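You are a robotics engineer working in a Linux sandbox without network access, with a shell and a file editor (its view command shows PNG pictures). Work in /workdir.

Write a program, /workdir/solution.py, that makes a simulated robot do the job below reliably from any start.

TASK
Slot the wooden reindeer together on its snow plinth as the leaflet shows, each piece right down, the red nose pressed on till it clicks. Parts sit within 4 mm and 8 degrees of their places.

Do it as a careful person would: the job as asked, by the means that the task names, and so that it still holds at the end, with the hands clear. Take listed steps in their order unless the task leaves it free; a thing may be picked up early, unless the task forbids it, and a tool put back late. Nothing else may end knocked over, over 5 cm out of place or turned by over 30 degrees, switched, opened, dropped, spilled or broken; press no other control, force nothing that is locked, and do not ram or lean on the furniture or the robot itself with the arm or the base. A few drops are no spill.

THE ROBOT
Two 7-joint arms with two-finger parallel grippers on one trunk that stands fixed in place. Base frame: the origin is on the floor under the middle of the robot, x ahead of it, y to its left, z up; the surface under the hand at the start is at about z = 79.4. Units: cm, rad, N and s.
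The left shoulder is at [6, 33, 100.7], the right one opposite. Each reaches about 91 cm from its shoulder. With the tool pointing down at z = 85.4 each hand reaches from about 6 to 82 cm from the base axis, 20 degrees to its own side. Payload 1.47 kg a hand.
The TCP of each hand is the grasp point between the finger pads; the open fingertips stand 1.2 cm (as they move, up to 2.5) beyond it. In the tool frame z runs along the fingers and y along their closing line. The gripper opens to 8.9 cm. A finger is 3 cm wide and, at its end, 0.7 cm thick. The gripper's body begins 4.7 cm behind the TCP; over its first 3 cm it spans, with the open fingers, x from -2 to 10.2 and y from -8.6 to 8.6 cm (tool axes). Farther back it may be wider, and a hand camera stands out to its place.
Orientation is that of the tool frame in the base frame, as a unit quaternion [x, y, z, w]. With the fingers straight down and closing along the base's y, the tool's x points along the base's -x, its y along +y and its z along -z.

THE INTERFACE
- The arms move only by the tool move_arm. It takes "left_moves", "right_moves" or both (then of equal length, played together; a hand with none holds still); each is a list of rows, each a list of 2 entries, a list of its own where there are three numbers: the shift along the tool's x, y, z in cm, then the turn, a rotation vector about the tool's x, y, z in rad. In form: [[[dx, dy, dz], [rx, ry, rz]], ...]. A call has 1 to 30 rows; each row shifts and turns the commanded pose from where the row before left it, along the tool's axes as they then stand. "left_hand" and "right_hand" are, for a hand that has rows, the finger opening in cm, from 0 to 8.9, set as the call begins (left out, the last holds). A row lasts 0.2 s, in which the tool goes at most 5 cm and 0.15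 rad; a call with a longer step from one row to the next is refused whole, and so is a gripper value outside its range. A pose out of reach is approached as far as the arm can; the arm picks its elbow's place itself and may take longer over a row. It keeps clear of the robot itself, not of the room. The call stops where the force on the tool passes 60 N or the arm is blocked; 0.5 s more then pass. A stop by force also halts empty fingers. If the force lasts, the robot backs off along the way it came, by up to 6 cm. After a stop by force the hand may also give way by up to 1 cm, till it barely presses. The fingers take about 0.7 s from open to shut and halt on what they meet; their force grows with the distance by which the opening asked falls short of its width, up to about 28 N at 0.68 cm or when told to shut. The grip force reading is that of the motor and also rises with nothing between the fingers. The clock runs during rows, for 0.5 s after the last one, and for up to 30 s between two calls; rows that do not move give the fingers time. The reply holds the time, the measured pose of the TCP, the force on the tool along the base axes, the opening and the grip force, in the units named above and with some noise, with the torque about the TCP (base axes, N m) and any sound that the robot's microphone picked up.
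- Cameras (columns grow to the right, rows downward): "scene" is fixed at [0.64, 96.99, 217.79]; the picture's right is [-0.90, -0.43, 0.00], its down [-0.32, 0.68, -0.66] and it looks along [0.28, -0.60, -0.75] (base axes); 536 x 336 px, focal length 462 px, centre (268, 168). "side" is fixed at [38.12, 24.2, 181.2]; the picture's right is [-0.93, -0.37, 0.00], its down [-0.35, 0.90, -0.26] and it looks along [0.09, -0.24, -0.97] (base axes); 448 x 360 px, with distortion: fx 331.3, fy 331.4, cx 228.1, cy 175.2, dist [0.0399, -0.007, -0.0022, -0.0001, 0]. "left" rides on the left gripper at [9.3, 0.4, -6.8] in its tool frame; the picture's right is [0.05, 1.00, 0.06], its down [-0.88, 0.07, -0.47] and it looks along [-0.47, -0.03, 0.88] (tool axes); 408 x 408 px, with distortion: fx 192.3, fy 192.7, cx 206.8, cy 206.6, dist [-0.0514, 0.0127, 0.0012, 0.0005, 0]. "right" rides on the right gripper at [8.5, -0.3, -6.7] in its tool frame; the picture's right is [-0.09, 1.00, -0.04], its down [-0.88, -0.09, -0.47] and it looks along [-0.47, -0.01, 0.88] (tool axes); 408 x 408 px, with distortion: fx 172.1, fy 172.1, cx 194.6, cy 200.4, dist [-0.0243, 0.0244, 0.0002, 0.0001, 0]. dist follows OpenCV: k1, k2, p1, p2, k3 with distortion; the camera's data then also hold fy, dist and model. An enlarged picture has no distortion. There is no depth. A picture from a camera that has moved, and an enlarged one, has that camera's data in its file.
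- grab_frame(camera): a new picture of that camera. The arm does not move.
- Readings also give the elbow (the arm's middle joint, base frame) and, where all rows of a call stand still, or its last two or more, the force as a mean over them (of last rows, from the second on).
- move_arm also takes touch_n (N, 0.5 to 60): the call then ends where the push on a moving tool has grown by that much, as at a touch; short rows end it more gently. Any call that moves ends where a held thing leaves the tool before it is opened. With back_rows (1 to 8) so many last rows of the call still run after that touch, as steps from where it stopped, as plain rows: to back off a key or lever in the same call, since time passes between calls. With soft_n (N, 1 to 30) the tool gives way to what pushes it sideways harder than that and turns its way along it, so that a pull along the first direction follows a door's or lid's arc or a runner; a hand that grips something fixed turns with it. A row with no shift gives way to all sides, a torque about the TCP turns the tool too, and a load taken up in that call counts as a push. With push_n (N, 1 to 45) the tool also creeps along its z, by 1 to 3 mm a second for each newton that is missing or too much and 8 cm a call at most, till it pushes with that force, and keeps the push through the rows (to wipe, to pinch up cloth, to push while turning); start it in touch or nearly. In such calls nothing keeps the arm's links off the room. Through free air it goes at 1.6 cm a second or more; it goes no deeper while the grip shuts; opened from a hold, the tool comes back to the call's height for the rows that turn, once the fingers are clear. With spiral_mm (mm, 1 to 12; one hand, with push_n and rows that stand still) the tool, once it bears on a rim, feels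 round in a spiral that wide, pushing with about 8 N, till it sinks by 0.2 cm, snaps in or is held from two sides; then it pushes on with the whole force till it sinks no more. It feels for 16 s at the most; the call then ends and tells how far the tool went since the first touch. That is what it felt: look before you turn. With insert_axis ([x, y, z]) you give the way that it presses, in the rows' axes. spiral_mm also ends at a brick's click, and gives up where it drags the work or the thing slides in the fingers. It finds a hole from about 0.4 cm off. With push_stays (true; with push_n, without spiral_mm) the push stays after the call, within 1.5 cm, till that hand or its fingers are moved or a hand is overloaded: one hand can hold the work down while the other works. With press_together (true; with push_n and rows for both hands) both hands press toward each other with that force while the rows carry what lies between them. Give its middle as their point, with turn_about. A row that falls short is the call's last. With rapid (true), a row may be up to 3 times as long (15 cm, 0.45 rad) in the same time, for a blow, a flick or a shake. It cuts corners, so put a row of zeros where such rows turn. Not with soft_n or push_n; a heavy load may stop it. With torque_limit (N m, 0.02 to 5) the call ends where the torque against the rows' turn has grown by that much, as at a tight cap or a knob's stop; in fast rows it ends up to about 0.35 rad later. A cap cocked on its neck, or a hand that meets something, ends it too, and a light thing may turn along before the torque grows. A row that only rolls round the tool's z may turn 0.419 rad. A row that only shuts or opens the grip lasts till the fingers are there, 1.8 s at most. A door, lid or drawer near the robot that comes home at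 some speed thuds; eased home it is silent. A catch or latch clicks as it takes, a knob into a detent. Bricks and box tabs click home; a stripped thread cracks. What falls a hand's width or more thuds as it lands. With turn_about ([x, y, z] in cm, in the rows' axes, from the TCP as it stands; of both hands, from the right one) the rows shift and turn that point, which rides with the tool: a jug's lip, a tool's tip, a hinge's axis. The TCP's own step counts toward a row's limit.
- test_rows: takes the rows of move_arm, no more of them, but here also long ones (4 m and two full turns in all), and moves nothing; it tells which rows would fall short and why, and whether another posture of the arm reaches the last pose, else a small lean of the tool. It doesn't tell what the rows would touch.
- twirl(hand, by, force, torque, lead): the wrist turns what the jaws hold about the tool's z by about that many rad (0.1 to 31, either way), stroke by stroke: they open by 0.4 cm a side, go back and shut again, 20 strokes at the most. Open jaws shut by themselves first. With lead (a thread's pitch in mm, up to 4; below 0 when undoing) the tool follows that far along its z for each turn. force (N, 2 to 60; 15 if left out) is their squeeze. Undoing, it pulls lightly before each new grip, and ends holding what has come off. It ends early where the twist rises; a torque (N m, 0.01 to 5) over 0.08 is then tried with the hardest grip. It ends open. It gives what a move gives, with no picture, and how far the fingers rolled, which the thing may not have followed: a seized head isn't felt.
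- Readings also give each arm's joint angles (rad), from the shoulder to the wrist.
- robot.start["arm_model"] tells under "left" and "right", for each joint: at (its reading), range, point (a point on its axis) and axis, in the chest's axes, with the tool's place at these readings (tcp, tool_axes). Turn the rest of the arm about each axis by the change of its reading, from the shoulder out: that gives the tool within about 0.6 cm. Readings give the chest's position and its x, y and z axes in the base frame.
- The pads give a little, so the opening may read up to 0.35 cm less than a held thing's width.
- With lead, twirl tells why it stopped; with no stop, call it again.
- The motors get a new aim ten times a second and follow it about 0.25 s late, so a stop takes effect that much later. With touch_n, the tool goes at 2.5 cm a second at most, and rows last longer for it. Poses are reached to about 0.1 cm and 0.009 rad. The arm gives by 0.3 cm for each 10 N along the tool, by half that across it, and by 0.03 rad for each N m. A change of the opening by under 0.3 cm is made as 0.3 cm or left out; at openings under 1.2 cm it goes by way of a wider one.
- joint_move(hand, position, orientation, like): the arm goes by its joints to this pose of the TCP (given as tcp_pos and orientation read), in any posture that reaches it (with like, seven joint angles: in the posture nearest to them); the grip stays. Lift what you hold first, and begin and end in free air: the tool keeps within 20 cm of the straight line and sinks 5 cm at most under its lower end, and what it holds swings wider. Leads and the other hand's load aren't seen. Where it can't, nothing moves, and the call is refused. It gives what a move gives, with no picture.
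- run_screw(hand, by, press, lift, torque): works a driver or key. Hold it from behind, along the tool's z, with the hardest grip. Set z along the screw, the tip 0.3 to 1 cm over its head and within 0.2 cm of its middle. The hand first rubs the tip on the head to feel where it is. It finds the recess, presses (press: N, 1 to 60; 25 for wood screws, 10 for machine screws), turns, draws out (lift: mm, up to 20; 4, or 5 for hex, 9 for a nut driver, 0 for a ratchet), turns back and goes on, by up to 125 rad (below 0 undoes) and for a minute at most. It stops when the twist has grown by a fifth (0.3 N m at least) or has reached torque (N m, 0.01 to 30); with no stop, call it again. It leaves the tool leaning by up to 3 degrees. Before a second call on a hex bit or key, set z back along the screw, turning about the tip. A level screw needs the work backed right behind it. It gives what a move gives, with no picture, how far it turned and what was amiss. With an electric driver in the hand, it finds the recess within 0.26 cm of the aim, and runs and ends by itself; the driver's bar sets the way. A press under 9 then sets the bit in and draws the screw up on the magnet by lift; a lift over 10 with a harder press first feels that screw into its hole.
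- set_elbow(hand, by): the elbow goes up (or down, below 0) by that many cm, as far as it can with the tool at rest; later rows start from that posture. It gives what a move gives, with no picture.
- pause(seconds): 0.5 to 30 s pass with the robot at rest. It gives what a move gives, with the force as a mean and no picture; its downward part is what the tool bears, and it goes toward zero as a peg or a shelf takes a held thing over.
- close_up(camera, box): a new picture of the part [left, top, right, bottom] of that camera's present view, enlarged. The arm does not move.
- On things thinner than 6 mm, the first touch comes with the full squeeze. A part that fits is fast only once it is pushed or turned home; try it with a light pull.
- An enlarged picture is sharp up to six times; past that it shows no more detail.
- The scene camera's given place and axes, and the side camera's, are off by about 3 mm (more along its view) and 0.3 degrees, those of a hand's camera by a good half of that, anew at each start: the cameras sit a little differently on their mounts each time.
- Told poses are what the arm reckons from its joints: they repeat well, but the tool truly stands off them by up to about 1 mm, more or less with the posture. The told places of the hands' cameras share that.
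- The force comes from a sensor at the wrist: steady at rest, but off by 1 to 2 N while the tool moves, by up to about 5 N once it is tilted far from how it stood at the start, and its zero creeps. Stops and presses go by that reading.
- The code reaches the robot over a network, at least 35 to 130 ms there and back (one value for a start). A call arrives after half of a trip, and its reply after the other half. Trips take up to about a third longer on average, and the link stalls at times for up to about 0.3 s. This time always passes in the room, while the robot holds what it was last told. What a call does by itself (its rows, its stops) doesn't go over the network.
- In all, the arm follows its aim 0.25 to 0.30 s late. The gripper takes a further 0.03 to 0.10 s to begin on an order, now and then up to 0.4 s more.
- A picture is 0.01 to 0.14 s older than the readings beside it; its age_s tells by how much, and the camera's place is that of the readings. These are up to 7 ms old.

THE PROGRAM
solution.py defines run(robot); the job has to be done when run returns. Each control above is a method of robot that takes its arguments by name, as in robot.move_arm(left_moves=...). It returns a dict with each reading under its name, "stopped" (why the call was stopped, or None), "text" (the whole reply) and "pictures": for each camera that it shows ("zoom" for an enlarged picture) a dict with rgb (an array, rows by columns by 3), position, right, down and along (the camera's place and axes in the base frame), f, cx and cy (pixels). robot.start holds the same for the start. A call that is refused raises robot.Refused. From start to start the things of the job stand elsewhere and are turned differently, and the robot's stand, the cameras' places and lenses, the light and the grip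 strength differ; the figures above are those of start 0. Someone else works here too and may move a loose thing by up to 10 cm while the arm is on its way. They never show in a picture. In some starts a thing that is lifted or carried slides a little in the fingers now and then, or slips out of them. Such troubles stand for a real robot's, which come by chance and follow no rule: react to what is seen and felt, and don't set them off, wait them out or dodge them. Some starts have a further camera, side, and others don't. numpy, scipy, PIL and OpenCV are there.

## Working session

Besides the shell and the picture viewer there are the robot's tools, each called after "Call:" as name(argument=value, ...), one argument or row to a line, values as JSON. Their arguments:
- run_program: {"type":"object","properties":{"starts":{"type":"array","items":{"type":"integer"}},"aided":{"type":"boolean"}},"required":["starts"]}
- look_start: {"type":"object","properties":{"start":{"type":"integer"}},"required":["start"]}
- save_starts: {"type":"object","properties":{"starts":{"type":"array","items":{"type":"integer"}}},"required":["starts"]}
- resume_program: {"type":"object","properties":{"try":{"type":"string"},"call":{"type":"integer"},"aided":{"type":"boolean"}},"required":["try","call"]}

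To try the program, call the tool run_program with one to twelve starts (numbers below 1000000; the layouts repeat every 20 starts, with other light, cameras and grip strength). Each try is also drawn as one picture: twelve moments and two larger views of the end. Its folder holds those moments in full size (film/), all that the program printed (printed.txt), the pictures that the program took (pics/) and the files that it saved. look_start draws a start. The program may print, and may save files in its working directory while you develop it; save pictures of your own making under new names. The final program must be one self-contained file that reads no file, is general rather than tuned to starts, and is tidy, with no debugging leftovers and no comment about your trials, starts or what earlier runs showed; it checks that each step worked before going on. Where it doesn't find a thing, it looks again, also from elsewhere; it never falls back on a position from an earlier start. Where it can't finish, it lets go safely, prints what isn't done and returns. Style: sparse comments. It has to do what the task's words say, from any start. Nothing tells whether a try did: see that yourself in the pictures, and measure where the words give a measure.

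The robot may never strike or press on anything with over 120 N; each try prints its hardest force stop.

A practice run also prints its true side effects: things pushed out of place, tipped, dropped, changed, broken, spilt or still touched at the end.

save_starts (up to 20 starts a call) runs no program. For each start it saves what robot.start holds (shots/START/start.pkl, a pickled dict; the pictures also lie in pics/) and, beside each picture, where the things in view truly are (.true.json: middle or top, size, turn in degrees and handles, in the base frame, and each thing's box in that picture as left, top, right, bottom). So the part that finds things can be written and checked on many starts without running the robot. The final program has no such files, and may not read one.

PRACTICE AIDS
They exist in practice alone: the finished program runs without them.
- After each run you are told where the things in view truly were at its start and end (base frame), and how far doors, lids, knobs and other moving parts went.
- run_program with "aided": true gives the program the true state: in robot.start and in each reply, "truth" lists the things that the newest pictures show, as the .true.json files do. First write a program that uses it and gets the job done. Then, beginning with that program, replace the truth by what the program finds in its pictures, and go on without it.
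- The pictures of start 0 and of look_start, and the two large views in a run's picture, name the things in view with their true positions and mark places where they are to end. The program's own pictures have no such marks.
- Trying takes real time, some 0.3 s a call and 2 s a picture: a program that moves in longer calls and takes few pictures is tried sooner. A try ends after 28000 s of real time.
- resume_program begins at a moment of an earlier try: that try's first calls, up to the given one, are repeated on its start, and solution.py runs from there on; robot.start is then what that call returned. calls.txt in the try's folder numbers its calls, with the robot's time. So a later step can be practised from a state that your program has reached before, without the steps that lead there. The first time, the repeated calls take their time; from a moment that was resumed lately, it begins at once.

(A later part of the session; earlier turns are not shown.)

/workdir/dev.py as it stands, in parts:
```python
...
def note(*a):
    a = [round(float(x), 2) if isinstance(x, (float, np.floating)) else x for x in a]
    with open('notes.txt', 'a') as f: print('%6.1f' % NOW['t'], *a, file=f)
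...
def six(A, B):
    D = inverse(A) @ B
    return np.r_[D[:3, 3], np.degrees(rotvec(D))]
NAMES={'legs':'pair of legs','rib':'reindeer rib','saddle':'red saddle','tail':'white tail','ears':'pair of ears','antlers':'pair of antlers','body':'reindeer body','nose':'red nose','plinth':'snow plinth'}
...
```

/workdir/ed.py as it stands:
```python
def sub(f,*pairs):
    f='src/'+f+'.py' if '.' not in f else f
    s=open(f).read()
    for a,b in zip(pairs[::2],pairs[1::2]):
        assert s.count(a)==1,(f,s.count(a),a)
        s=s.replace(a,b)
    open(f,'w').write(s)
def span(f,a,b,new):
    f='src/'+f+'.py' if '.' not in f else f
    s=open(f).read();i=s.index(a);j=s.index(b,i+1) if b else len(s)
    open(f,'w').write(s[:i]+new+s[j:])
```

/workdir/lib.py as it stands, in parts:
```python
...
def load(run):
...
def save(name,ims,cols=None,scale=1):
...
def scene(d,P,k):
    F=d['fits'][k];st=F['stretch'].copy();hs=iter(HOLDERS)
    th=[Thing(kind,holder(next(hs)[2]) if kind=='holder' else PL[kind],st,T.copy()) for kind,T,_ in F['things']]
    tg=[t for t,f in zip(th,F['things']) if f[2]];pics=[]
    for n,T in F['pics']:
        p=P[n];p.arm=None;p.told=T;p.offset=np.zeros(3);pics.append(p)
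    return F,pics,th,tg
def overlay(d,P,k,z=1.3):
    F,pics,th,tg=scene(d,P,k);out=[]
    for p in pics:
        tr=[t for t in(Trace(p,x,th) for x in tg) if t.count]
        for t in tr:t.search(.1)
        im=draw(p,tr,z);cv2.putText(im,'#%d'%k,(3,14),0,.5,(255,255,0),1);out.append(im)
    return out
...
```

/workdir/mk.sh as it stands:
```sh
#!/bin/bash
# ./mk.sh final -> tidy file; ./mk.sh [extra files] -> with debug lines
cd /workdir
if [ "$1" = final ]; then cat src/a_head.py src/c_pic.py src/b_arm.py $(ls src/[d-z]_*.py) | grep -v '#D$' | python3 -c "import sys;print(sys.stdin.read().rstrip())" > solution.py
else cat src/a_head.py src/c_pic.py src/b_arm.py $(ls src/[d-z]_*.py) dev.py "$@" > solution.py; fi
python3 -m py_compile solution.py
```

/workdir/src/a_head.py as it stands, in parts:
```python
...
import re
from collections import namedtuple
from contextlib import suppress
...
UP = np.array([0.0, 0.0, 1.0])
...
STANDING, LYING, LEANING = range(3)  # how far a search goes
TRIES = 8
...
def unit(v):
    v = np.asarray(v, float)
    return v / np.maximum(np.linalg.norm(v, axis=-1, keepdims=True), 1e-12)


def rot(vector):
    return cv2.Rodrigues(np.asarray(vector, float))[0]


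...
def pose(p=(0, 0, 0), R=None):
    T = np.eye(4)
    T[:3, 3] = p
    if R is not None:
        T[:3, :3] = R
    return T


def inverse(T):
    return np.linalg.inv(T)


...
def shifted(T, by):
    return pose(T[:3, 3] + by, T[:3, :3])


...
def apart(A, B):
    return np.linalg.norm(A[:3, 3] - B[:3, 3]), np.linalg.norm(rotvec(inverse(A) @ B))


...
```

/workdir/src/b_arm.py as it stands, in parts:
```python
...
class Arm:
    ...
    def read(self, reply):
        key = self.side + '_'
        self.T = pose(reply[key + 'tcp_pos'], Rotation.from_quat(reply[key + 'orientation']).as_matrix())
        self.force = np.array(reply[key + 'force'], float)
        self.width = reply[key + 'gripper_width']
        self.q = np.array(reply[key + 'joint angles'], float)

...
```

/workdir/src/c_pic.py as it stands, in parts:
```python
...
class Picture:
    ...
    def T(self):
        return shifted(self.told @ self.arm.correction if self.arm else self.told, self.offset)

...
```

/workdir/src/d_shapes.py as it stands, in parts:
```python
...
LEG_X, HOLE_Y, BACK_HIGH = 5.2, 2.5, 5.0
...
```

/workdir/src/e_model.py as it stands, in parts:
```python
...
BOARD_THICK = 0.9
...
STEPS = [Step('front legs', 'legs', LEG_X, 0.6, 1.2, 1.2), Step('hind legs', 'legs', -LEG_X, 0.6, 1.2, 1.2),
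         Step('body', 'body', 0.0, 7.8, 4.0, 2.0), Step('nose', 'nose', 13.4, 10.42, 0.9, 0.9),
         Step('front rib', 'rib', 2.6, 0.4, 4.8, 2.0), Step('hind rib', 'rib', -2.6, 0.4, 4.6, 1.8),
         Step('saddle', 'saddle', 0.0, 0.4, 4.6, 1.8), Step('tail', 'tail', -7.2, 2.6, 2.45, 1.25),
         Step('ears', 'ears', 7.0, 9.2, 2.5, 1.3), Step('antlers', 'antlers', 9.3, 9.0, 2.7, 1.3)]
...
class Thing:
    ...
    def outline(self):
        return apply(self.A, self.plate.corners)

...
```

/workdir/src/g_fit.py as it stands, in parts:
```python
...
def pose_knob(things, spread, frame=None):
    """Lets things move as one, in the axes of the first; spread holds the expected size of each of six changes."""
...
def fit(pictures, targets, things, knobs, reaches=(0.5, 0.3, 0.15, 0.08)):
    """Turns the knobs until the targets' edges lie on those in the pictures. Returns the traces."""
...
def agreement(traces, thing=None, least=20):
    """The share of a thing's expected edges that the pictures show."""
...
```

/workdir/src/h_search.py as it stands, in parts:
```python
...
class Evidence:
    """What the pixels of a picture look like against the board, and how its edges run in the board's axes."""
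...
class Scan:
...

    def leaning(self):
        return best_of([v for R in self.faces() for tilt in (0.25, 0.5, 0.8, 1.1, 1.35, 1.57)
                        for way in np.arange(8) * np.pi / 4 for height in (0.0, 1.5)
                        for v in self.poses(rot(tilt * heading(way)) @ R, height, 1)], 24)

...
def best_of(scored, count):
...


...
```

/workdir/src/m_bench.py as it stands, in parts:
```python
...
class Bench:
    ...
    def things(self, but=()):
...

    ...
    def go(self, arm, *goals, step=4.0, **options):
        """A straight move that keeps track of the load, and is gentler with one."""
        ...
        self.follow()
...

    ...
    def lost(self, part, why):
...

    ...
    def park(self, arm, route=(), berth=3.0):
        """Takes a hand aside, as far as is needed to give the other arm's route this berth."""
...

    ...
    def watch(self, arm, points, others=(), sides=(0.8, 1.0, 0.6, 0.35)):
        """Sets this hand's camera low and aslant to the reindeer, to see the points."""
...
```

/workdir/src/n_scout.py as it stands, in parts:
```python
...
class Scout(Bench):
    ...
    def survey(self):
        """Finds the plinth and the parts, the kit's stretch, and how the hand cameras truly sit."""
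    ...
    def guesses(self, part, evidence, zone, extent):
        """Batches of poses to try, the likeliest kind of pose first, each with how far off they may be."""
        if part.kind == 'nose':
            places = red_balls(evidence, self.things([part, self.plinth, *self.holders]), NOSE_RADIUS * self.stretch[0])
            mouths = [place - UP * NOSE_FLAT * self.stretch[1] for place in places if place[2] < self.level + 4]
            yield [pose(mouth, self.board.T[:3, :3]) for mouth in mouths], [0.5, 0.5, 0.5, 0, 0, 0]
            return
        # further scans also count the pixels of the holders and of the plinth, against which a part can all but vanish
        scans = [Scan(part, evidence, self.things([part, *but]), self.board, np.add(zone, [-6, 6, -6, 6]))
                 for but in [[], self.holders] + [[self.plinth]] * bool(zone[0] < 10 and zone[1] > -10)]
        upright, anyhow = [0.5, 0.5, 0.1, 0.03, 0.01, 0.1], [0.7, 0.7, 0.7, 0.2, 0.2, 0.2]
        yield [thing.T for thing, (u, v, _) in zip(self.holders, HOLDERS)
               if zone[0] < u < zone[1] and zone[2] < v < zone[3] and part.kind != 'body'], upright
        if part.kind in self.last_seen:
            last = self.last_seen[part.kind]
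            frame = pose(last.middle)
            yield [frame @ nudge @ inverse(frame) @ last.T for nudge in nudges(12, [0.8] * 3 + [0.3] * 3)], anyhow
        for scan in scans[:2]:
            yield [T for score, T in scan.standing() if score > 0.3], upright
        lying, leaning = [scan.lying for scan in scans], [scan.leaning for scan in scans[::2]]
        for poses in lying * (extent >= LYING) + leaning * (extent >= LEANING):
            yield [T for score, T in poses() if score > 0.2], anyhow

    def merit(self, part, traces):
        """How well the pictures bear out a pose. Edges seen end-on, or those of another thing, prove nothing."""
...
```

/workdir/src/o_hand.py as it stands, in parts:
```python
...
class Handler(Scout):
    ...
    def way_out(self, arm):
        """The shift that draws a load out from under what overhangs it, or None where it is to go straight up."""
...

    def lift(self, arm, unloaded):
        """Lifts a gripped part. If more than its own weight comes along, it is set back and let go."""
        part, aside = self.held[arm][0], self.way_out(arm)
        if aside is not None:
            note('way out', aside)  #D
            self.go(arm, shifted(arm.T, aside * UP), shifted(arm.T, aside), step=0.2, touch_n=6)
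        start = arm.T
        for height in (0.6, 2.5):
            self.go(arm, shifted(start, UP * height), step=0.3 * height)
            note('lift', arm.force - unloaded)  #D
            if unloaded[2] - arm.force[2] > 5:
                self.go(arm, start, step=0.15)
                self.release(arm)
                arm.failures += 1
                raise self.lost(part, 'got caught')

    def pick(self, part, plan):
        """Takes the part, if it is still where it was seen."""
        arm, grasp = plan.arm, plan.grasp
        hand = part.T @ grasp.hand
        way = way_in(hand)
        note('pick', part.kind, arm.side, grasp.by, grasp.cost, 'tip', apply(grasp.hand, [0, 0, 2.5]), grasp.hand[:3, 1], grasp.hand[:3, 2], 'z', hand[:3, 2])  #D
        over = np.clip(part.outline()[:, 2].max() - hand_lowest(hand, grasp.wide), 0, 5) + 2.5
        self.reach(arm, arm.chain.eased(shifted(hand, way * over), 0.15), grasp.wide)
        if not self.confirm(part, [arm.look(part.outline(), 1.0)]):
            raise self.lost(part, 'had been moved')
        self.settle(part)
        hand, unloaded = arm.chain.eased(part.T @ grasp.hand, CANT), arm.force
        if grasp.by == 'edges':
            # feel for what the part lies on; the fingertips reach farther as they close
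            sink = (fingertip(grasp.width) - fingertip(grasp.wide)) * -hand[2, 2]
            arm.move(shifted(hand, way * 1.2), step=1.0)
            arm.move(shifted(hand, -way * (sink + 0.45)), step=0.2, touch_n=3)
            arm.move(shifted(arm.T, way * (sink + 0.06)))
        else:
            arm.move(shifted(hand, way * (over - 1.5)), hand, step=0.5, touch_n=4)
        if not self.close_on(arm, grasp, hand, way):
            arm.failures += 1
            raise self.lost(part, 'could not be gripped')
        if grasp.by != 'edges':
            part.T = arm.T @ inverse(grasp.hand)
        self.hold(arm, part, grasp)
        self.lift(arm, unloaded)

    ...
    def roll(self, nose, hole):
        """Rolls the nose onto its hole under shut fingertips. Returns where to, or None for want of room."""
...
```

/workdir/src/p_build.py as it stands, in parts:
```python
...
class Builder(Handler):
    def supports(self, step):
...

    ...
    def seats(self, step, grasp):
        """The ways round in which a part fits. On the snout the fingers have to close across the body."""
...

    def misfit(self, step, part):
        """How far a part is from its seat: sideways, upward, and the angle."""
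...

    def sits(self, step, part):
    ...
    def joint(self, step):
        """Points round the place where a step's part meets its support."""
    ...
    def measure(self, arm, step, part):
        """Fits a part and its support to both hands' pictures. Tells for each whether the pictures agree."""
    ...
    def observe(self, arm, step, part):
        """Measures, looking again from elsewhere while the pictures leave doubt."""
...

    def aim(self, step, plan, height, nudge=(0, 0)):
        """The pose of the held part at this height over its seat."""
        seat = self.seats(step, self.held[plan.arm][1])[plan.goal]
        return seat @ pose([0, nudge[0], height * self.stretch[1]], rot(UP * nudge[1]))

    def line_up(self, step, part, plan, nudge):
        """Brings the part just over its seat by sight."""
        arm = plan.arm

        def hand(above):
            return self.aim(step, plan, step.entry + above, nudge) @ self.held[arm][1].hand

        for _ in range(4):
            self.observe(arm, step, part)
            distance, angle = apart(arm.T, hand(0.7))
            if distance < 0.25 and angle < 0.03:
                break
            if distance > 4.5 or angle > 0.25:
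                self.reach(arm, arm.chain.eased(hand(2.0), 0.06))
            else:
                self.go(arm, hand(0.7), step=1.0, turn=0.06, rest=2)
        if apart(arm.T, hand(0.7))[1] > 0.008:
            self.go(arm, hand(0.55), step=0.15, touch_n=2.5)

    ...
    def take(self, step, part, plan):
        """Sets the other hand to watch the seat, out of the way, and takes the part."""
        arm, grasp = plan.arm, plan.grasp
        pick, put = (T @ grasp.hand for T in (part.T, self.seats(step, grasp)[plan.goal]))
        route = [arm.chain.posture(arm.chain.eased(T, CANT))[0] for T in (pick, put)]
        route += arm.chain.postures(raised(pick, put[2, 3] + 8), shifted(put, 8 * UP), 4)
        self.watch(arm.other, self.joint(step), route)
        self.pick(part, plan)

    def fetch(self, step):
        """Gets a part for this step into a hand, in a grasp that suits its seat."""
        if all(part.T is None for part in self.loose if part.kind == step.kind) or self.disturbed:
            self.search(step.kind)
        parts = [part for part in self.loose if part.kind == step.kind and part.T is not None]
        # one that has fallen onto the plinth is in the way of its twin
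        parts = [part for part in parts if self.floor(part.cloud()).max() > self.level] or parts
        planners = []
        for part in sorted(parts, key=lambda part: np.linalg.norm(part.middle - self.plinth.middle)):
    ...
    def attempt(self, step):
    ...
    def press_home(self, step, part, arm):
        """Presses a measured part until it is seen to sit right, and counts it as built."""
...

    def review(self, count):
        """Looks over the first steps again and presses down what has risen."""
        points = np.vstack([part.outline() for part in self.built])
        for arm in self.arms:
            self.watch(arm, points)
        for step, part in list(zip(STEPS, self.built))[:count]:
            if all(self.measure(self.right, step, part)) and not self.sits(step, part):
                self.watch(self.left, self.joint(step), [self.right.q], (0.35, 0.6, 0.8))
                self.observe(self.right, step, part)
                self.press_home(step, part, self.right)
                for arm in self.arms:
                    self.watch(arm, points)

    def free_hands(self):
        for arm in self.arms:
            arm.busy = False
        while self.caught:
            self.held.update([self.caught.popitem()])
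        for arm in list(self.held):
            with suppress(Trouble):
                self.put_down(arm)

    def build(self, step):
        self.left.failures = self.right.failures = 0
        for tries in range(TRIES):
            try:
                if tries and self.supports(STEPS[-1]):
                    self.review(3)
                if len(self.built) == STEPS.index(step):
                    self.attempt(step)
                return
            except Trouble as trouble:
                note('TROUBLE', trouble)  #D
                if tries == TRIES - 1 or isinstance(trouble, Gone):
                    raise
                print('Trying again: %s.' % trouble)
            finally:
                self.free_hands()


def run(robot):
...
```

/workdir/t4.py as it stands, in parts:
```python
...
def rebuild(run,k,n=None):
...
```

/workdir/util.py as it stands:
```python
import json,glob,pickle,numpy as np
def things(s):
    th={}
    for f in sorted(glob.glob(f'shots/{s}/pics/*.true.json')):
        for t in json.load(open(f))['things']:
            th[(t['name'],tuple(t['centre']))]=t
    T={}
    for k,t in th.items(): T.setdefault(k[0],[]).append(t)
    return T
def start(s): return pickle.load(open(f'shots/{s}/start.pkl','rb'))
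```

```bash
cd /workdir && awk '/pick body/{f=1} f' runs/059_start430/notes.txt | grep -v " confirm \| view " | cut -c1-200 | head -42; cat sheet.py
```

```text
 164.7 pick body right faces 0.5 tip [2.67 0.   2.78] [0. 1. 0.] [ 0.  0. -1.] z [-0.  0. -1.]
 176.7 grip 0.56 0.57 [0.  0.3 0. ] [-0.02  0.06 -0.02]
 178.1 lift [ 0.4 -0.2 -0.9]
 179.2 lift [ 0.   0.1 -1. ]
 183.7 DROP body
 186.3 LOST body slipped out of the fingers [ 2.82 -0.02 20.71]
 190.8   support #20 [(162, 0.91), (69, 0.94), (257, 0.96), (154, 1.0)] [array([ 0.03,  0.05, -0.03, -0.36,  0.05,  0.25]), array([-0.01,  0.03, -0.02, -0.32,  0.08,  0.02])] [0.   0.03 0.02]
 190.8   piece body #21 0.09 [-0.  0. -0. -0.  0.  0.] 0 [(234, 0.03), (514, 0.12)] ('true', array([-0.47, 27.83,  9.86]), 152)
 220.5   support #22 [(162, 0.93), (69, 0.9), (250, 1.0), (209, 0.92)] [array([ 0.  , -0.01, -0.01, -0.48,  0.03,  0.03]), array([-0.01, -0.04, -0.03, -0.46,  0.02, -0.15])] [-0.01 -0.    0.02]
 220.5   piece body #23 0.14 [-0.  0. -0. -0.  0.  0.] 79 [(220, 0.05), (518, 0.18)] ('true', array([-0.47, 27.83,  9.86]), 152)
 256.7   support #24 [(163, 0.91), (69, 0.94), (176, 0.91), (222, 0.94)] [array([-0.01, -0.02, -0.02, -0.32,  0.08,  0.12]), array([-0.03, -0.02, -0.01, -0.14,  0.15,  0.01])] [-0.02  0.01 -0.01]
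 256.7   piece body #25 0.09 [-0.  0. -0. -0.  0.  0.] 0 [(226, 0.02), (434, 0.13)] ('true', array([-0.47, 27.83,  9.86]), 152)
 293.0   support #26 [(163, 0.93), (69, 0.9), (234, 0.96), (231, 0.96)] [array([-0.  , -0.03, -0.01, -0.5 ,  0.02, -0.15]), array([ 0.01, -0.06, -0.02, -0.4 , -0.02, -0.23])] [-0.02  0.01  0.01]
 293.0   piece body #27 0.18 [-0.  0. -0. -0.  0.  0.] 12 [(226, 0.05), (502, 0.23)] ('true', array([-0.47, 27.83,  9.86]), 152)
 293.0 LOST body could not be seen in place [ 2.85 -0.04 13.09]
 293.0 TROUBLE the body could not be seen in place
 322.8 crowded right
 330.1 search body [ -9.    15.   -12.04  11.96] #35 cpu 340 s, 391 MB
 366.2 search body [-14  14 -22   8] #43 cpu 374 s, 391 MB
 408.0 search body [  4  37 -20   8] #51 cpu 417 s, 391 MB
 445.4 search body [-36 -14 -16   9] #59 cpu 433 s, 391 MB
 473.8 search body [ 4 37  2 22] #67 cpu 464 s, 391 MB
 511.1 search body [-36   4   2  22] #75 cpu 493 s, 391 MB
 547.6 search body [ 30  50 -24  12] #83 cpu 519 s, 391 MB
 580.2 search body [-52 -30 -24  12] #91 cpu 547 s, 391 MB
 615.4 search body [-10  18 -19  11] #99 cpu 758 s, 425 MB
 657.5 search body [  8  41 -17  11] #107 cpu 961 s, 432 MB
 694.8 search body [-32 -10 -13  12] #115 cpu 1033 s, 432 MB
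 694.8 TROUBLE the body could not be found
 734.0 END cpu 1033 s, 432 MB
import os,sys
from PIL import Image,ImageDraw
run=sys.argv[1];t0,t1=float(sys.argv[2]),float(sys.argv[3]);W=int(sys.argv[4]) if len(sys.argv)>4 else 270
calls=[l.split() for l in open(f'runs/{run}/calls.txt')]
pc=[c for c in calls if c[3] in('close_up','grab_frame')]
names=sorted((f for f in os.listdir(f'runs/{run}/pics') if f.endswith('png') and not f.startswith('000')),key=lambda f:int(f.split('_')[0]))
sel=[(c,n) for c,n in zip(pc,names) if t0<=float(c[1])<=t1]
C=1620//W
im=Image.new('RGB',(W*min(C,len(sel)),W*((len(sel)+C-1)//C)))
for i,(c,n) in enumerate(sel):
    a=Image.open(f'runs/{run}/pics/{n}').convert('RGB').resize((W,W));d=ImageDraw.Draw(a);d.rectangle((0,0,110,12),fill='black');d.text((2,1),f'{c[0]} {c[1]}s {n[:-4]}',fill='yellow');im.paste(a,(W*(i%C),W*(i//C)))
im.save('v/a.png')
```

```bash
cd /workdir && export OMP_NUM_THREADS=1 OPENBLAS_NUM_THREADS=1 && python3 - <<'E'
from lib import *
ims=[]
for run,ks in(('059_start426',(45,47,61)),('059_start431',(33,35))):
    d,P=load(run)
    for k in ks: ims+=overlay(d,P,k,0.9)
    if run.endswith('426'): print([t for t in d['fits'][47]['truth'] if t['name'] in('pair of legs','reindeer body')])
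d,P=load('059_start430')
ims+=[cv2.resize(p.rgb,None,fx=.9,fy=.9) for p in scene(d,P,51)[1][:2]]
print([t for t in d['fits'][51]['truth'] if t['name'] in('reindeer body',)])
save('v/a.png',ims,4)
E
```

```text
[{'name': 'pair of legs', 'centre': [54.7, 2.3, 72.1], 'size': [5.8, 0.5, 10.9], 'yaw': -35.0, 'tilt': 0, 'foot_top_z': [66.7, 77.6]}, {'name': 'pair of legs', 'centre': [49.1, -5.6, 72.1], 'size': [5.8, 0.5, 10.9], 'yaw': 145.0, 'tilt': 2, 'foot_top_z': [66.7, 77.6]}, {'name': 'reindeer body', 'centre': [50.0, -4.5, 80.2], 'size': [21.0, 0.5, 10.8], 'yaw': -125.0, 'tilt': 6, 'foot_top_z': [73.7, 86.8]}]
[{'name': 'reindeer body', 'centre': [50.9, -39.6, 77.3], 'size': [21.8, 0.6, 10.8], 'yaw': 90.0, 'tilt': 152, 'foot_top_z': [67.5, 87.1]}]
```

View /workdir/v/a.png

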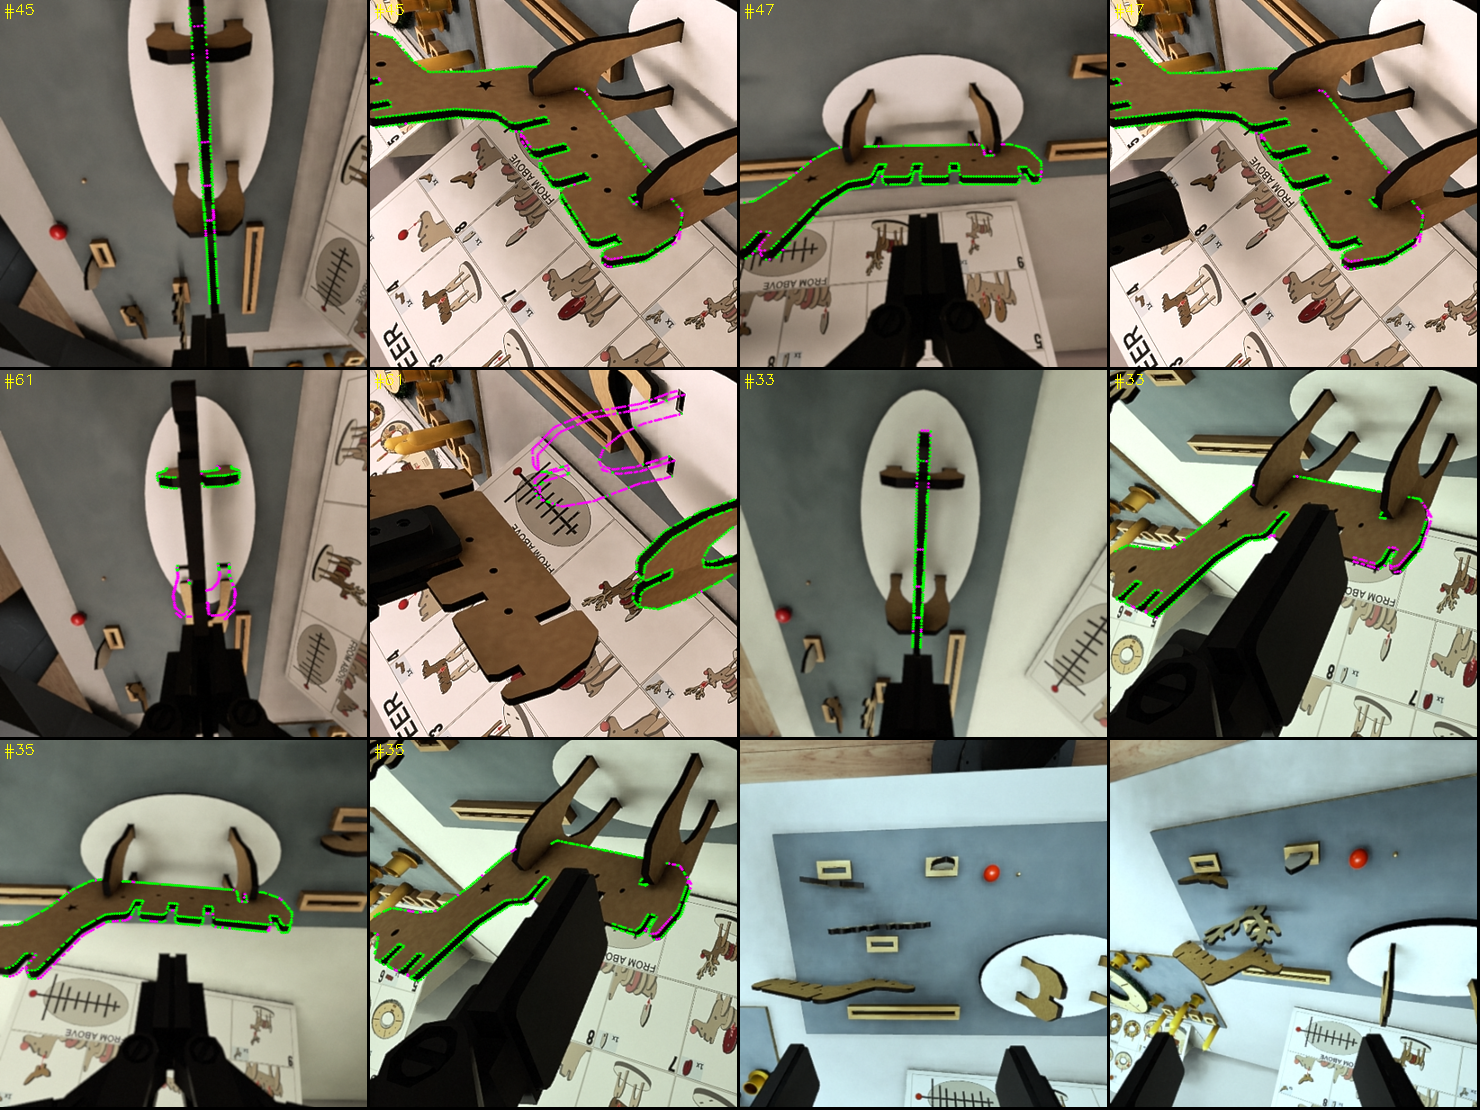

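```bash
cd /workdir; for s in 421 433; do echo == $s; grep -E "DROP|LOST|thud|FOUND|passing|take " runs/059_start$s/notes.txt | sed -E 's/ +/ /g' | cut -c1-170; done; grep -n "" src/e_model.py | sed -n 1,12p; sed -n 29,135p src/e_model.py
```

```text
== 421
 207.8 DROP body
 209.5 ! right move_arm [ 0.3 0. -0.1] heard: thud
 210.8 LOST body slipped out of the fingers [15.85 3.14 20.93]
 220.1 FOUND body 0.86 [21.3 -1.59 1.96] y [0.06 0.25 0.97] z [ 0.21 -0.95 0.23] ('true', array([ 0.07, -0.03, 0.05]), 76)
 220.1 FOUND antlers 0.87 [23.9 -4.68 1.79] y [-0. 0.22 0.98] z [-0.19 -0.96 0.21] ('true', array([ 0.03, -0.01, 0.08]), 77)
 220.1 passing 3.03 1
 282.6 take left tip [2.67 0. 1.53] [ 0. 0. -1.] [ -4.55 -15.43 18.27] [-0.07 0.71 -0.7 ]
 357.9 FOUND nose 1.0 [ 5.24 -13.29 0.68] y [0. 1. 0.] z [0. 0. 1.] ('true', array([ 0.1 , -0.02, -0.13]), 0)
 517.9 DROP rib
 519.0 ! left move_arm [-0.1 0.2 0.6] heard: thud
 520.4 ! left move_arm [0.1 0.2 0.6] heard: thud
 520.4 LOST rib slipped out of the fingers [-12.93 -5.69 24.52]
 615.2 FOUND antlers 0.91 [23.79 -4.73 1.57] y [ 0. -0.01 1. ] z [-0.18 -0.98 -0.01] ('true', array([0.11, 0.01, 0.06]), 90)
== 433
 170.0 LOST legs slipped out of the fingers [-5.21 0.25 15.63]
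 258.5 LOST legs could not be seen in place [-5.16 0.03 6.5 ]
 287.2 FOUND legs 0.89 [-10.24 2.4 2.14] y [ 0. -0.01 1. ] z [ 1. -0.04 -0. ] ('true', array([-0.03, 0.04, 0. ]), 90)
 287.2 passing 2.17 2
 322.1 DROP legs
 324.8 LOST legs slipped out of the fingers [ -5.43 -12.47 11.46]
 339.0 FOUND legs 0.91 [ 2.77 -11.55 0.53] y [-0.05 0.01 1. ] z [ 0.86 -0.51 0.05] ('true', array([-0.03, 0.02, -0.01]), 87)
 339.0 passing 2.1 1
 369.9 take left tip [0. 0. 8.24] [ 0. 0. -1.] [ -2.12 -12.84 11.71] [-0.07 0.7 -0.71]
 480.3 FOUND nose 1.0 [ 1.72 -10.64 0.84] y [-0. 1. 0.] z [0. 0. 1.] ('true', array([-0.03, -0.04, -0.09]), 0)
 602.9 DROP rib
 604.0 ! left move_arm [-0.2 0.6 0.3] heard: thud
 605.2 LOST rib slipped out of the fingers [-12.72 -5.71 26.24]
 632.5 FOUND rib 0.87 [-2.03 -8.18 1.34] y [-0.05 -0.34 0.94] z [ 0.15 -0.93 -0.33] ('true', array([-0.05, 0.02, 0.1 ]), 109)
 632.5 passing 3.5 1
 681.1 take left tip [-2.02 0. 1.16] [ 0.25 0. -0.97] [ -4.46 -13.36 13.49] [-0.07 0.71 -0.7 ]
 713.4 DROP rib
 715.7 LOST rib slipped out of the fingers [ 2.56 0.07 20.06]
 794.5 LOST rib could not be seen in place [ 2.57 0.01 11.77]
 841.4 FOUND rib 0.91 [ 3.6 14.4 2.12] y [-1. 0.06 -0.01] z [-0.01 -0.01 1. ] ('true', array([-0.02, -0.06, 0.09]), 0)
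 985.8 LOST saddle slipped out of the fingers [-24.61 -13.35 19.6 ]
 990.4 ! left move_arm [0.1 1.7 1. ] heard: thud, thud
1:# The holders on the board: place in the board's axes and length.
2:HOLDERS = [(-19, 5.5, 7.8), (-31, 5.5, 7.8), (22.25, 5.5, 17.9), (-19, -4, 6.0), (-31, -4, 6.0), (-25, -13.5, 6.8),
3:           (17, -14.5, 4.0), (31, -14.5, 4.4), (25, -5, 4.4)]
4:PEG, CLEARING = np.array([7.0, -13.5, 0.8]), np.array([-4.0, -12.5, 0.0])
5:HOLDER_WIDE, HOLDER_HIGH = 2.1, 1.2
6:BOARD = (-37.0, 39.0, -19.0, 10.0)
7:BOARD_THICK = 0.9
8:ZONES, MIDDLE_ZONE = [(-36, -14, -16, 9), (4, 37, -20, 8)], (-14, 14, -22, 8)
9:OUTER_ZONES = [(4, 37, 2, 22), (-36, 4, 2, 22), (30, 50, -24, 12), (-52, -30, -24, 12)]
10:SEARCH_ORDER = ['body', 'legs', 'legs', 'antlers', 'saddle', 'nose', 'rib', 'rib', 'ears', 'tail']
11:
12:# The leaflet's steps: the part, its place on what bears it, and how far above that the two meet and their slots mesh.
class Plate:
    """Outlines (the first one anticlockwise, holes clockwise) drawn out along a third axis."""

    CELL = 0.02
    dark_cut, slack = 1, 1.0

    def __init__(self, loops, thick=THICK, lying=False, spacing=0.16):
        self.loops = [np.array(loop, float) for loop in loops]
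        self.half = thick / 2
        self.frame = pose([0, 0, self.half]) if lying else pose(R=rot([np.pi / 2, 0, 0]))
        self.low = np.r_[self.loops[0].min(0), -self.half]
        self.high = np.r_[self.loops[0].max(0), self.half]
        points, tangents = [], []
        for loop in self.loops:
            for a, b in zip(loop, np.roll(loop, -1, 0)):
                n = max(1, int(round(np.linalg.norm(b - a) / spacing)))
                points.append(a + np.outer((np.arange(n) + 0.5) / n, b - a))
                tangents.append(np.tile(unit(b - a), (n, 1)))
        self.points, self.tangents = np.vstack(points), np.vstack(tangents)
        self.normals = self.tangents[:, ::-1] * [1, -1]
        self.origin = self.low[:2] - 0.1
        self.mask = np.zeros(np.ceil((self.high[:2] + 0.1 - self.origin) / self.CELL).astype(int)[::-1], np.uint8)
        cv2.fillPoly(self.mask, [np.round((v - self.origin) / self.CELL).astype(np.int32) for v in self.loops], 1)
        depth = cv2.distanceTransform(self.mask, cv2.DIST_L2, 3)[7::15, 7::15] * self.CELL
        cells = np.argwhere(depth > 0)
        self.area = (cells[:, ::-1] * 15 + 7) * self.CELL + self.origin
        self.inner = self.area[depth[depth > 0] > 0.2]
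        self.corners = self.on_faces(self.loops[0])
        self.surface = self.on_faces(np.vstack([self.loops[0], self.points[::2], self.inner[::5]]))

    def on_faces(self, flat):
        return np.vstack([np.c_[flat, np.full(len(flat), sign * self.half)] for sign in (-1, 1)])

    @staticmethod
    def shadows(corners):
        """Polygons that cover the plate in a picture, from its corners' pixels."""
        a, b = np.split(corners, 2)
        return [a, b, *np.stack([a, b, np.roll(b, 1, 0), np.roll(a, 1, 0)], 1)]

    def covers(self, points):
        cell = ((points[..., :2] - self.origin) / self.CELL + 0.5).astype(int)
        rows, columns = self.mask.shape
        return self.mask[np.clip(cell[..., 1], 0, rows - 1), np.clip(cell[..., 0], 0, columns - 1)] > 0

    def hides(self, eye, points):
        """Which points the plate hides from the eye, all in the plate's axes."""
        way = unit(eye - points)
        near, far = box_span(points, way, self.low, self.high)
        near = np.maximum(near, 0.0)
        hit = far > near + 0.02
        steps = near[hit, None] + (far - near)[hit, None] * np.linspace(0.02, 0.98, 20)
        hit[hit] = self.covers(points[hit, None] + steps[..., None] * way[hit, None]).any(1)
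        return hit

    def face_points(self, eye):
        flat = self.inner[::max(1, len(self.inner) // 150)]
        return np.c_[flat, np.full(len(flat), np.sign(eye[2]) * (self.half + 0.02))]

    def edges(self, eye):
        """Edge points facing the eye: place, tangent, outward way, whether the face (not the cut) lies inside."""
        cut = ((eye[:2] - self.points) * self.normals).sum(1) > 0
        found = []
        for sign in (-1, 1):
            face = sign * eye[2] > self.half + 0.05 * np.linalg.norm(eye - (self.low + self.high) / 2)
            keep = cut | face
            zero = np.zeros(keep.sum())
            out = np.c_[self.normals[keep], zero] if face else np.c_[zero, zero, zero + sign]
            found.append((np.c_[self.points[keep], zero + sign * self.half], np.c_[self.tangents[keep], zero],
                          out, zero + face, np.c_[self.normals[keep], zero + sign]))
        loop = self.loops[0]
        before, after = unit(loop - np.roll(loop, 1, 0)), unit(np.roll(loop, -1, 0) - loop)
        shown = [((eye[:2] - loop) * t[:, ::-1] * [1, -1]).sum(1) > 0 for t in (before, after)]
        keep = (shown[0] != shown[1]) & (before[:, 0] * after[:, 1] > before[:, 1] * after[:, 0])
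        zero = np.zeros(keep.sum())
        out = np.where(shown[0][:, None], before, -after)[keep]
        for level in (-0.5, 0.0, 0.5):
            found.append((np.c_[loop[keep], zero + level * self.half], np.c_[zero, zero, zero + 1],
                          np.c_[out, zero], zero, np.c_[unit(before - after)[keep], zero]))
        return [np.concatenate(column) for column in zip(*found)]


class Ball:
    """The nose, with the mouth of its hole at the origin. It answers the same questions as a plate."""

    dark_cut, slack = 0, 1.7
    frame = np.eye(4)
    centre = UP * NOSE_FLAT
    low, high = centre - NOSE_RADIUS, centre + NOSE_RADIUS

    def __init__(self):
        self.ways = spiral(80)
        self.points = self.corners = self.surface = np.maximum(self.centre + NOSE_RADIUS * self.ways, [-9, -9, 0])

    @staticmethod
    def shadows(corners):
        return [cv2.convexHull(corners)]

    def hides(self, eye, points):
        way, towards = unit(eye - points), self.centre - points
        return ((towards * way).sum(1) > 0.12) & (np.linalg.norm(np.cross(towards, way), axis=1) < NOSE_RADIUS)

    def face_points(self, eye):
        facing = self.ways @ unit(eye - self.centre)
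        return self.surface[(facing > 0.4) & (facing < 0.85) & (self.surface[:, 2] > 0.1)]

    def edges(self, eye):
        sight = unit(eye - self.centre)
```

```bash
cd /workdir && export OMP_NUM_THREADS=1 OPENBLAS_NUM_THREADS=1 && python3 - <<'E'
import glob,re,numpy as np
v=[]
for f in glob.glob('runs/05[1-9]*/notes.txt'):
    for l in open(f):
        m=re.match(r'\s*([\d.]+) lift \[(.*)\]',l)
        if m: v.append((float(m[2].split()[2]),f[5:17],m[1]))
v.sort();print(len(v),v[:14],np.percentile([x[0] for x in v],[1,5,50,95,99]))
# how often the last review misses a piece
n=bad=0
for f in glob.glob('runs/04[1-9]*/notes.txt')+glob.glob('runs/05[89]*/notes.txt'):
    L=open(f).read().split('\n');i=[k for k,l in enumerate(L) if 'SEATED antlers' in l]
    if i:
        n+=1;s=[l.split('SEATED ')[1].rsplit(' ',3)[0] for l in L[i[0]+1:] if 'SEATED' in l]
        miss=[x for x in('front legs','hind legs','body','nose','front rib','hind rib','saddle','tail','ears','antlers') if x not in s]
        if miss: bad+=1;print(f[5:17],miss,end='; ')
print(n,bad)
E
grep -n "built" src/*.py t4.py dev.py
```

```text
367 [(-10.5, '052_start306', '278.3'), (-3.6, '059_start431', '282.3'), (-2.9, '059_start431', '281.1'), (-1.2, '059_start433', '439.4'), (-1.0, '059_start426', '373.3'), (-1.0, '059_start430', '179.2'), (-0.9, '058_start407', '187.1'), (-0.9, '059_start430', '178.1'), (-0.9, '059_start436', '362.6'), (-0.8, '058_start402', '208.0'), (-0.8, '058_start407', '185.9'), (-0.8, '058_start412', '662.3'), (-0.8, '059_start421', '157.6'), (-0.8, '059_start426', '374.5')] [-1.068 -0.7   -0.3    0.1    0.234]
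048_start209 ['saddle']; 45 1
src/m_bench.py:17:        self.built = {}  # part: its pose on the plinth, in the order of the steps
src/m_bench.py:31:        return [part for part in self.parts if part not in [*self.built, *self.carried]]
src/m_bench.py:68:        for things, berth in (([], 1), (self.things(self.carried), 3), (self.things([*self.carried, *self.built]), 9)):
src/n_scout.py:154:        whole, before = [self.plinth, *self.built], self.plinth.T
src/n_scout.py:176:        for part, place in self.built.items():
src/p_build.py:6:        return [self.plinth] if step.kind == 'legs' else [part for part in self.built if part.kind == kind]
src/p_build.py:46:        supports, whole = self.supports(step), [self.plinth, *self.built]
src/p_build.py:170:        points = apply(inverse(T), np.vstack([thing.cloud() for thing in {part, *self.built}]))
src/p_build.py:267:            self.built[part] = inverse(self.plinth.T) @ self.seat(step)
src/p_build.py:272:        """Presses a measured part until it is seen to sit right, and counts it as built."""
src/p_build.py:275:                self.built[part] = inverse(self.plinth.T) @ part.T
src/p_build.py:285:        points = np.vstack([part.outline() for part in self.built])
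src/p_build.py:288:        for step, part in list(zip(STEPS, self.built))[:count]:
src/p_build.py:311:                if len(self.built) == STEPS.index(step):
src/p_build.py:330:        print('The reindeer is built.')
src/p_build.py:332:        undone = [step.name for step in STEPS[len(builder.built):]] or ['the last check']
t4.py:18:    for step in STEPS[len(b.built):n]:
t4.py:19:        part=next(p for p in b.loose if p.kind==step.kind);part.T=b.seat(step);b.built[part]=inverse(b.plinth.T)@part.T
```

```bash
cd /workdir && export OMP_NUM_THREADS=1 OPENBLAS_NUM_THREADS=1 && python3 - <<'E'
from ed import *
sub('a_head',"from collections import namedtuple","from collections import Counter, namedtuple")
sub('m_bench',"""        self.built = {}  # part: its pose on the plinth, in the order of the steps
""","""        self.done = {}  # step: its part
        self.built = {}  # part: its pose on the plinth
""")
sub('p_build',"""        return [self.plinth] if step.kind == 'legs' else [part for part in self.built if part.kind == kind]
""","""        below = [self.done[earlier] for earlier in STEPS if earlier in self.done and earlier.kind == kind]
        return [self.plinth] if step.kind == 'legs' else below

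    @property
    def undone(self):
        return [step for step in STEPS if step not in self.done]

    def tick_off(self, step, part, T):
        self.done[step], self.built[part] = part, inverse(self.plinth.T) @ T
""","""        self.watch(arm.other, self.joint(step), route)
        self.pick(part, plan)
""","""        self.watch(arm.other, self.joint(step), route)
        self.pick(part, plan, self.unjammed(step, part))

    def unjammed(self, step, part):
        \"\"\"The pose that frees a part that is stuck askew in its seat, or None if it lies elsewhere.\"\"\"
        aside, up, angle = self.misfit(step, part)
        if step.kind == 'nose' or aside > 1 or angle > 0.4 or not -0.5 < up < step.entry:
            return None
        seat = min(self.seats(step, None), key=lambda T: apart(T, part.T)[1])
        return shifted(seat, UP * (up + LEG_X * angle + 0.2))
""","""        try:
            self.observe(arm, step, part)
        except Trouble:
            raise self.lost(part, 'could not be seen in place') from None
        if step.kind == 'nose':""","""        self.see_in_place(arm, step, part)
        if step.kind == 'nose':""",
"""            self.built[part] = inverse(self.plinth.T) @ self.seat(step)
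""","""            self.tick_off(step, part, self.seat(step))
""","""                self.built[part] = inverse(self.plinth.T) @ part.T
""","""                self.tick_off(step, part, part.T)
""","""    def aim(self, step, plan, height""","""    def see_in_place(self, arm, step, part):
        try:
            self.observe(arm, step, part)
        except Trouble:
            self.built.pop(self.done.pop(step, None), None)
            raise self.lost(part, 'could not be seen in place') from None

    def aim(self, step, plan, height""")
span('p_build',"    def review(self, count):","    def free_hands(self):",'''    def review(self, steps):
        """Looks over steps that are done, presses down what has risen and strikes off what has come out."""
        points, in_view = np.vstack([part.outline() for part in self.built]), False
        for step, part in [(step, self.done[step]) for step in steps if step in self.done]:
            for arm in () if in_view else self.arms:
                self.watch(arm, points)
            bears = any(part in self.supports(other) for other in self.done)
            in_view = self.sits(step, part) if all(self.measure(self.right, step, part)) else bears
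            if not in_view:
                self.watch(self.left, self.joint(step), [self.right.q], (0.35, 0.6, 0.8))
                self.see_in_place(self.right, step, part)
                self.press_home(step, part, self.right)

''')
span('p_build',"    def build(self, step):",None,'''    def assemble(self):
        """Takes the steps in their order and ends with a look over them all. What goes wrong is tried again."""
        setbacks = Counter()
        while True:
            step = next(iter(self.undone), None)
            try:
                if step is None:
                    self.review(STEPS)
                    return
                if setbacks[step] and self.done:
                    self.review(STEPS[:3])
                self.attempt(step)
                self.left.failures = self.right.failures = 0
            except Trouble as trouble:
                note('TROUBLE', trouble)  #D
                setbacks[step] += 1
                if setbacks[step] == (TRIES if step else 3) or isinstance(trouble, Gone):
                    raise
                print('Trying again: %s.' % trouble)
            finally:
                self.free_hands()


def run(robot):
    builder = Builder(robot)
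    try:
        builder.survey()
        builder.assemble()
        print('The reindeer is built.')
    except Trouble as trouble:
        undone = [step.name for step in builder.undone] or ['the last check']
        print('Not done: %s (%s).' % (', '.join(undone), trouble))
    if builder.board.T is not None:
        for arm in builder.arms:
            with suppress(Trouble):
                builder.park(arm)


''')
sub('o_hand','''    def lift(self, arm, unloaded):
        """Lifts a gripped part. If more than its own weight comes along, it is set back and let go."""
        part, aside = self.held[arm][0], self.way_out(arm)
        if aside is not None:
''','''    def lift(self, arm, unloaded, by_way_of):
        """Lifts a gripped part. If more than its own weight comes along, it is set back and let go."""
        (part, grasp), aside = self.held[arm], self.way_out(arm)
        if by_way_of is not None:
            note('unjam', six(part.T, by_way_of))  #D
            self.go(arm, by_way_of @ grasp.hand, step=0.15, turn=0.02)
        elif aside is not None:
''',"arm.force[2] > 5:","arm.force[2] > 2.5:","def pick(self, part, plan):","def pick(self, part, plan, by_way_of=None):","self.lift(arm, unloaded)","self.lift(arm, unloaded, by_way_of)")
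sub('h_search','''    def leaning(self):
''','''    def on_edge(self):
        """Poses in which the part is balanced on a side of its outline's hull."""
        plate = self.part.plate
        hull = cv2.convexHull(plate.loops[0].astype(np.float32))[:, 0]
        sides = np.roll(hull, -1, 0) - hull
        along, lengths = ((plate.area.mean(0) - hull) * unit(sides)).sum(1), np.linalg.norm(sides, axis=1)
        return best_of([v for x, z in sides[(along > 0) & (along < lengths) & (lengths > 0.8)]
                        for height in (0.0, -BOARD_THICK * self.board.stretch[1])
                        for v in self.poses(rot([0, np.arctan2(z, x), 0]), height, 2)], 8)

    def leaning(self):
''')
sub('n_scout',"""        lying, leaning = [scan.lying for scan in scans], [scan.leaning for scan in scans[::2]]
""","""        lying, leaning = [scan.lying for scan in scans] + [scans[0].on_edge], [scan.leaning for scan in scans[::2]]
""")
sub('t4.py',"b.built[part]=inverse(b.plinth.T)@part.T","b.tick_off(step,part,part.T)")
E
cat > t18.py <<'E'
from t4 import *
run,k,kind=sys.argv[1],int(sys.argv[2]),sys.argv[3];zone=list(map(float,sys.argv[4:8]))
b,pics=rebuild(run,k)
part=next(p for p in b.parts if p.kind==kind and p.T is None)
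ev=[Evidence(p,b.board) for p in pics]
print([(t['centre'],t['tilt']) for t in b.truth if t['name']==NAMES[kind]])
for poses,spread in b.guesses(part,ev,zone,int(sys.argv[8]) if len(sys.argv)>8 else LYING):
    print('batch',len(poses),round(time.process_time()))
    for part.T in poses:
        m0=part.middle
        traces=fit(pics,[part],b.things(),[pose_knob([part],spread,pose(part.middle))],(spread[0],0.45,0.3,0.15,0.08))
        if agreement(traces)>0.5: print(m0,part.middle,part.T[2,:3],np.array([agreement([t]) for t in traces]),round(b.merit(part,traces),2))
E
python3 t18.py 059_start430 51 body 4 37 -20 8
```

```text
[([50.9, -39.6, 77.3], 152)]
batch 0 1
batch 5 2
batch 5 5
batch 14 11
batch 14 19
batch 14 28
batch 8 36
[ 51.15  -39.777  76.92 ] [ 51.038 -39.595  77.313] [ 0.466 -0.    -0.885] [0.93  0.881 0.929] 0.91
[ 50.65  -39.528  77.743] [ 51.035 -39.593  77.319] [ 0.466 -0.    -0.885] [0.93  0.883 0.934] 0.92
[ 51.155 -41.277  76.92 ] [ 51.04  -39.6    77.312] [ 0.466 -0.    -0.885] [0.923 0.89  0.918] 0.91
[ 26.879 -32.095  84.442] [ 26.737 -32.158  84.207] [ 0.987 -0.005  0.161] [0.35  0.776 0.711] 0.0
[ 26.63  -32.596  85.266] [ 26.738 -32.425  84.218] [ 0.988 -0.005  0.157] [0.291 0.797 0.691] 0.0
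[ 26.883 -33.845  84.442] [ 26.738 -33.754  84.263] [ 0.973 -0.006  0.232] [0.222 0.762 0.667] 0.0
```

```bash
cd /workdir && python3 - <<'E'
from ed import *
span('p_build',"    def review(self, steps):","    def free_hands(self):",'''    def watch_whole(self):
        for arm in self.arms:
            self.watch(arm, np.vstack([part.outline() for part in self.built]))

    def review(self, steps):
        """Looks over steps that are done, presses down what has risen and strikes off what has come out."""
        self.watch_whole()
        for step, part in [(step, self.done[step]) for step in steps if step in self.done]:
            seen = all(self.measure(self.right, step, part))
            fine = self.sits(step, part) if seen else any(part in self.supports(other) for other in self.done)
            if not fine:
                self.watch(self.left, self.joint(step), [self.right.q], (0.35, 0.6, 0.8))
                self.see_in_place(self.right, step, part)
                self.press_home(step, part, self.right)
                self.watch_whole()

''')
sub('p_build',"""    if builder.board.T is not None:
""","""    if builder.board.T is not None:
        builder.free_hands()
""")
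E
./mk.sh x_drop.py && awk 'length>120' src/*.py | grep -v '#D$'
```

```text
(no output)
```

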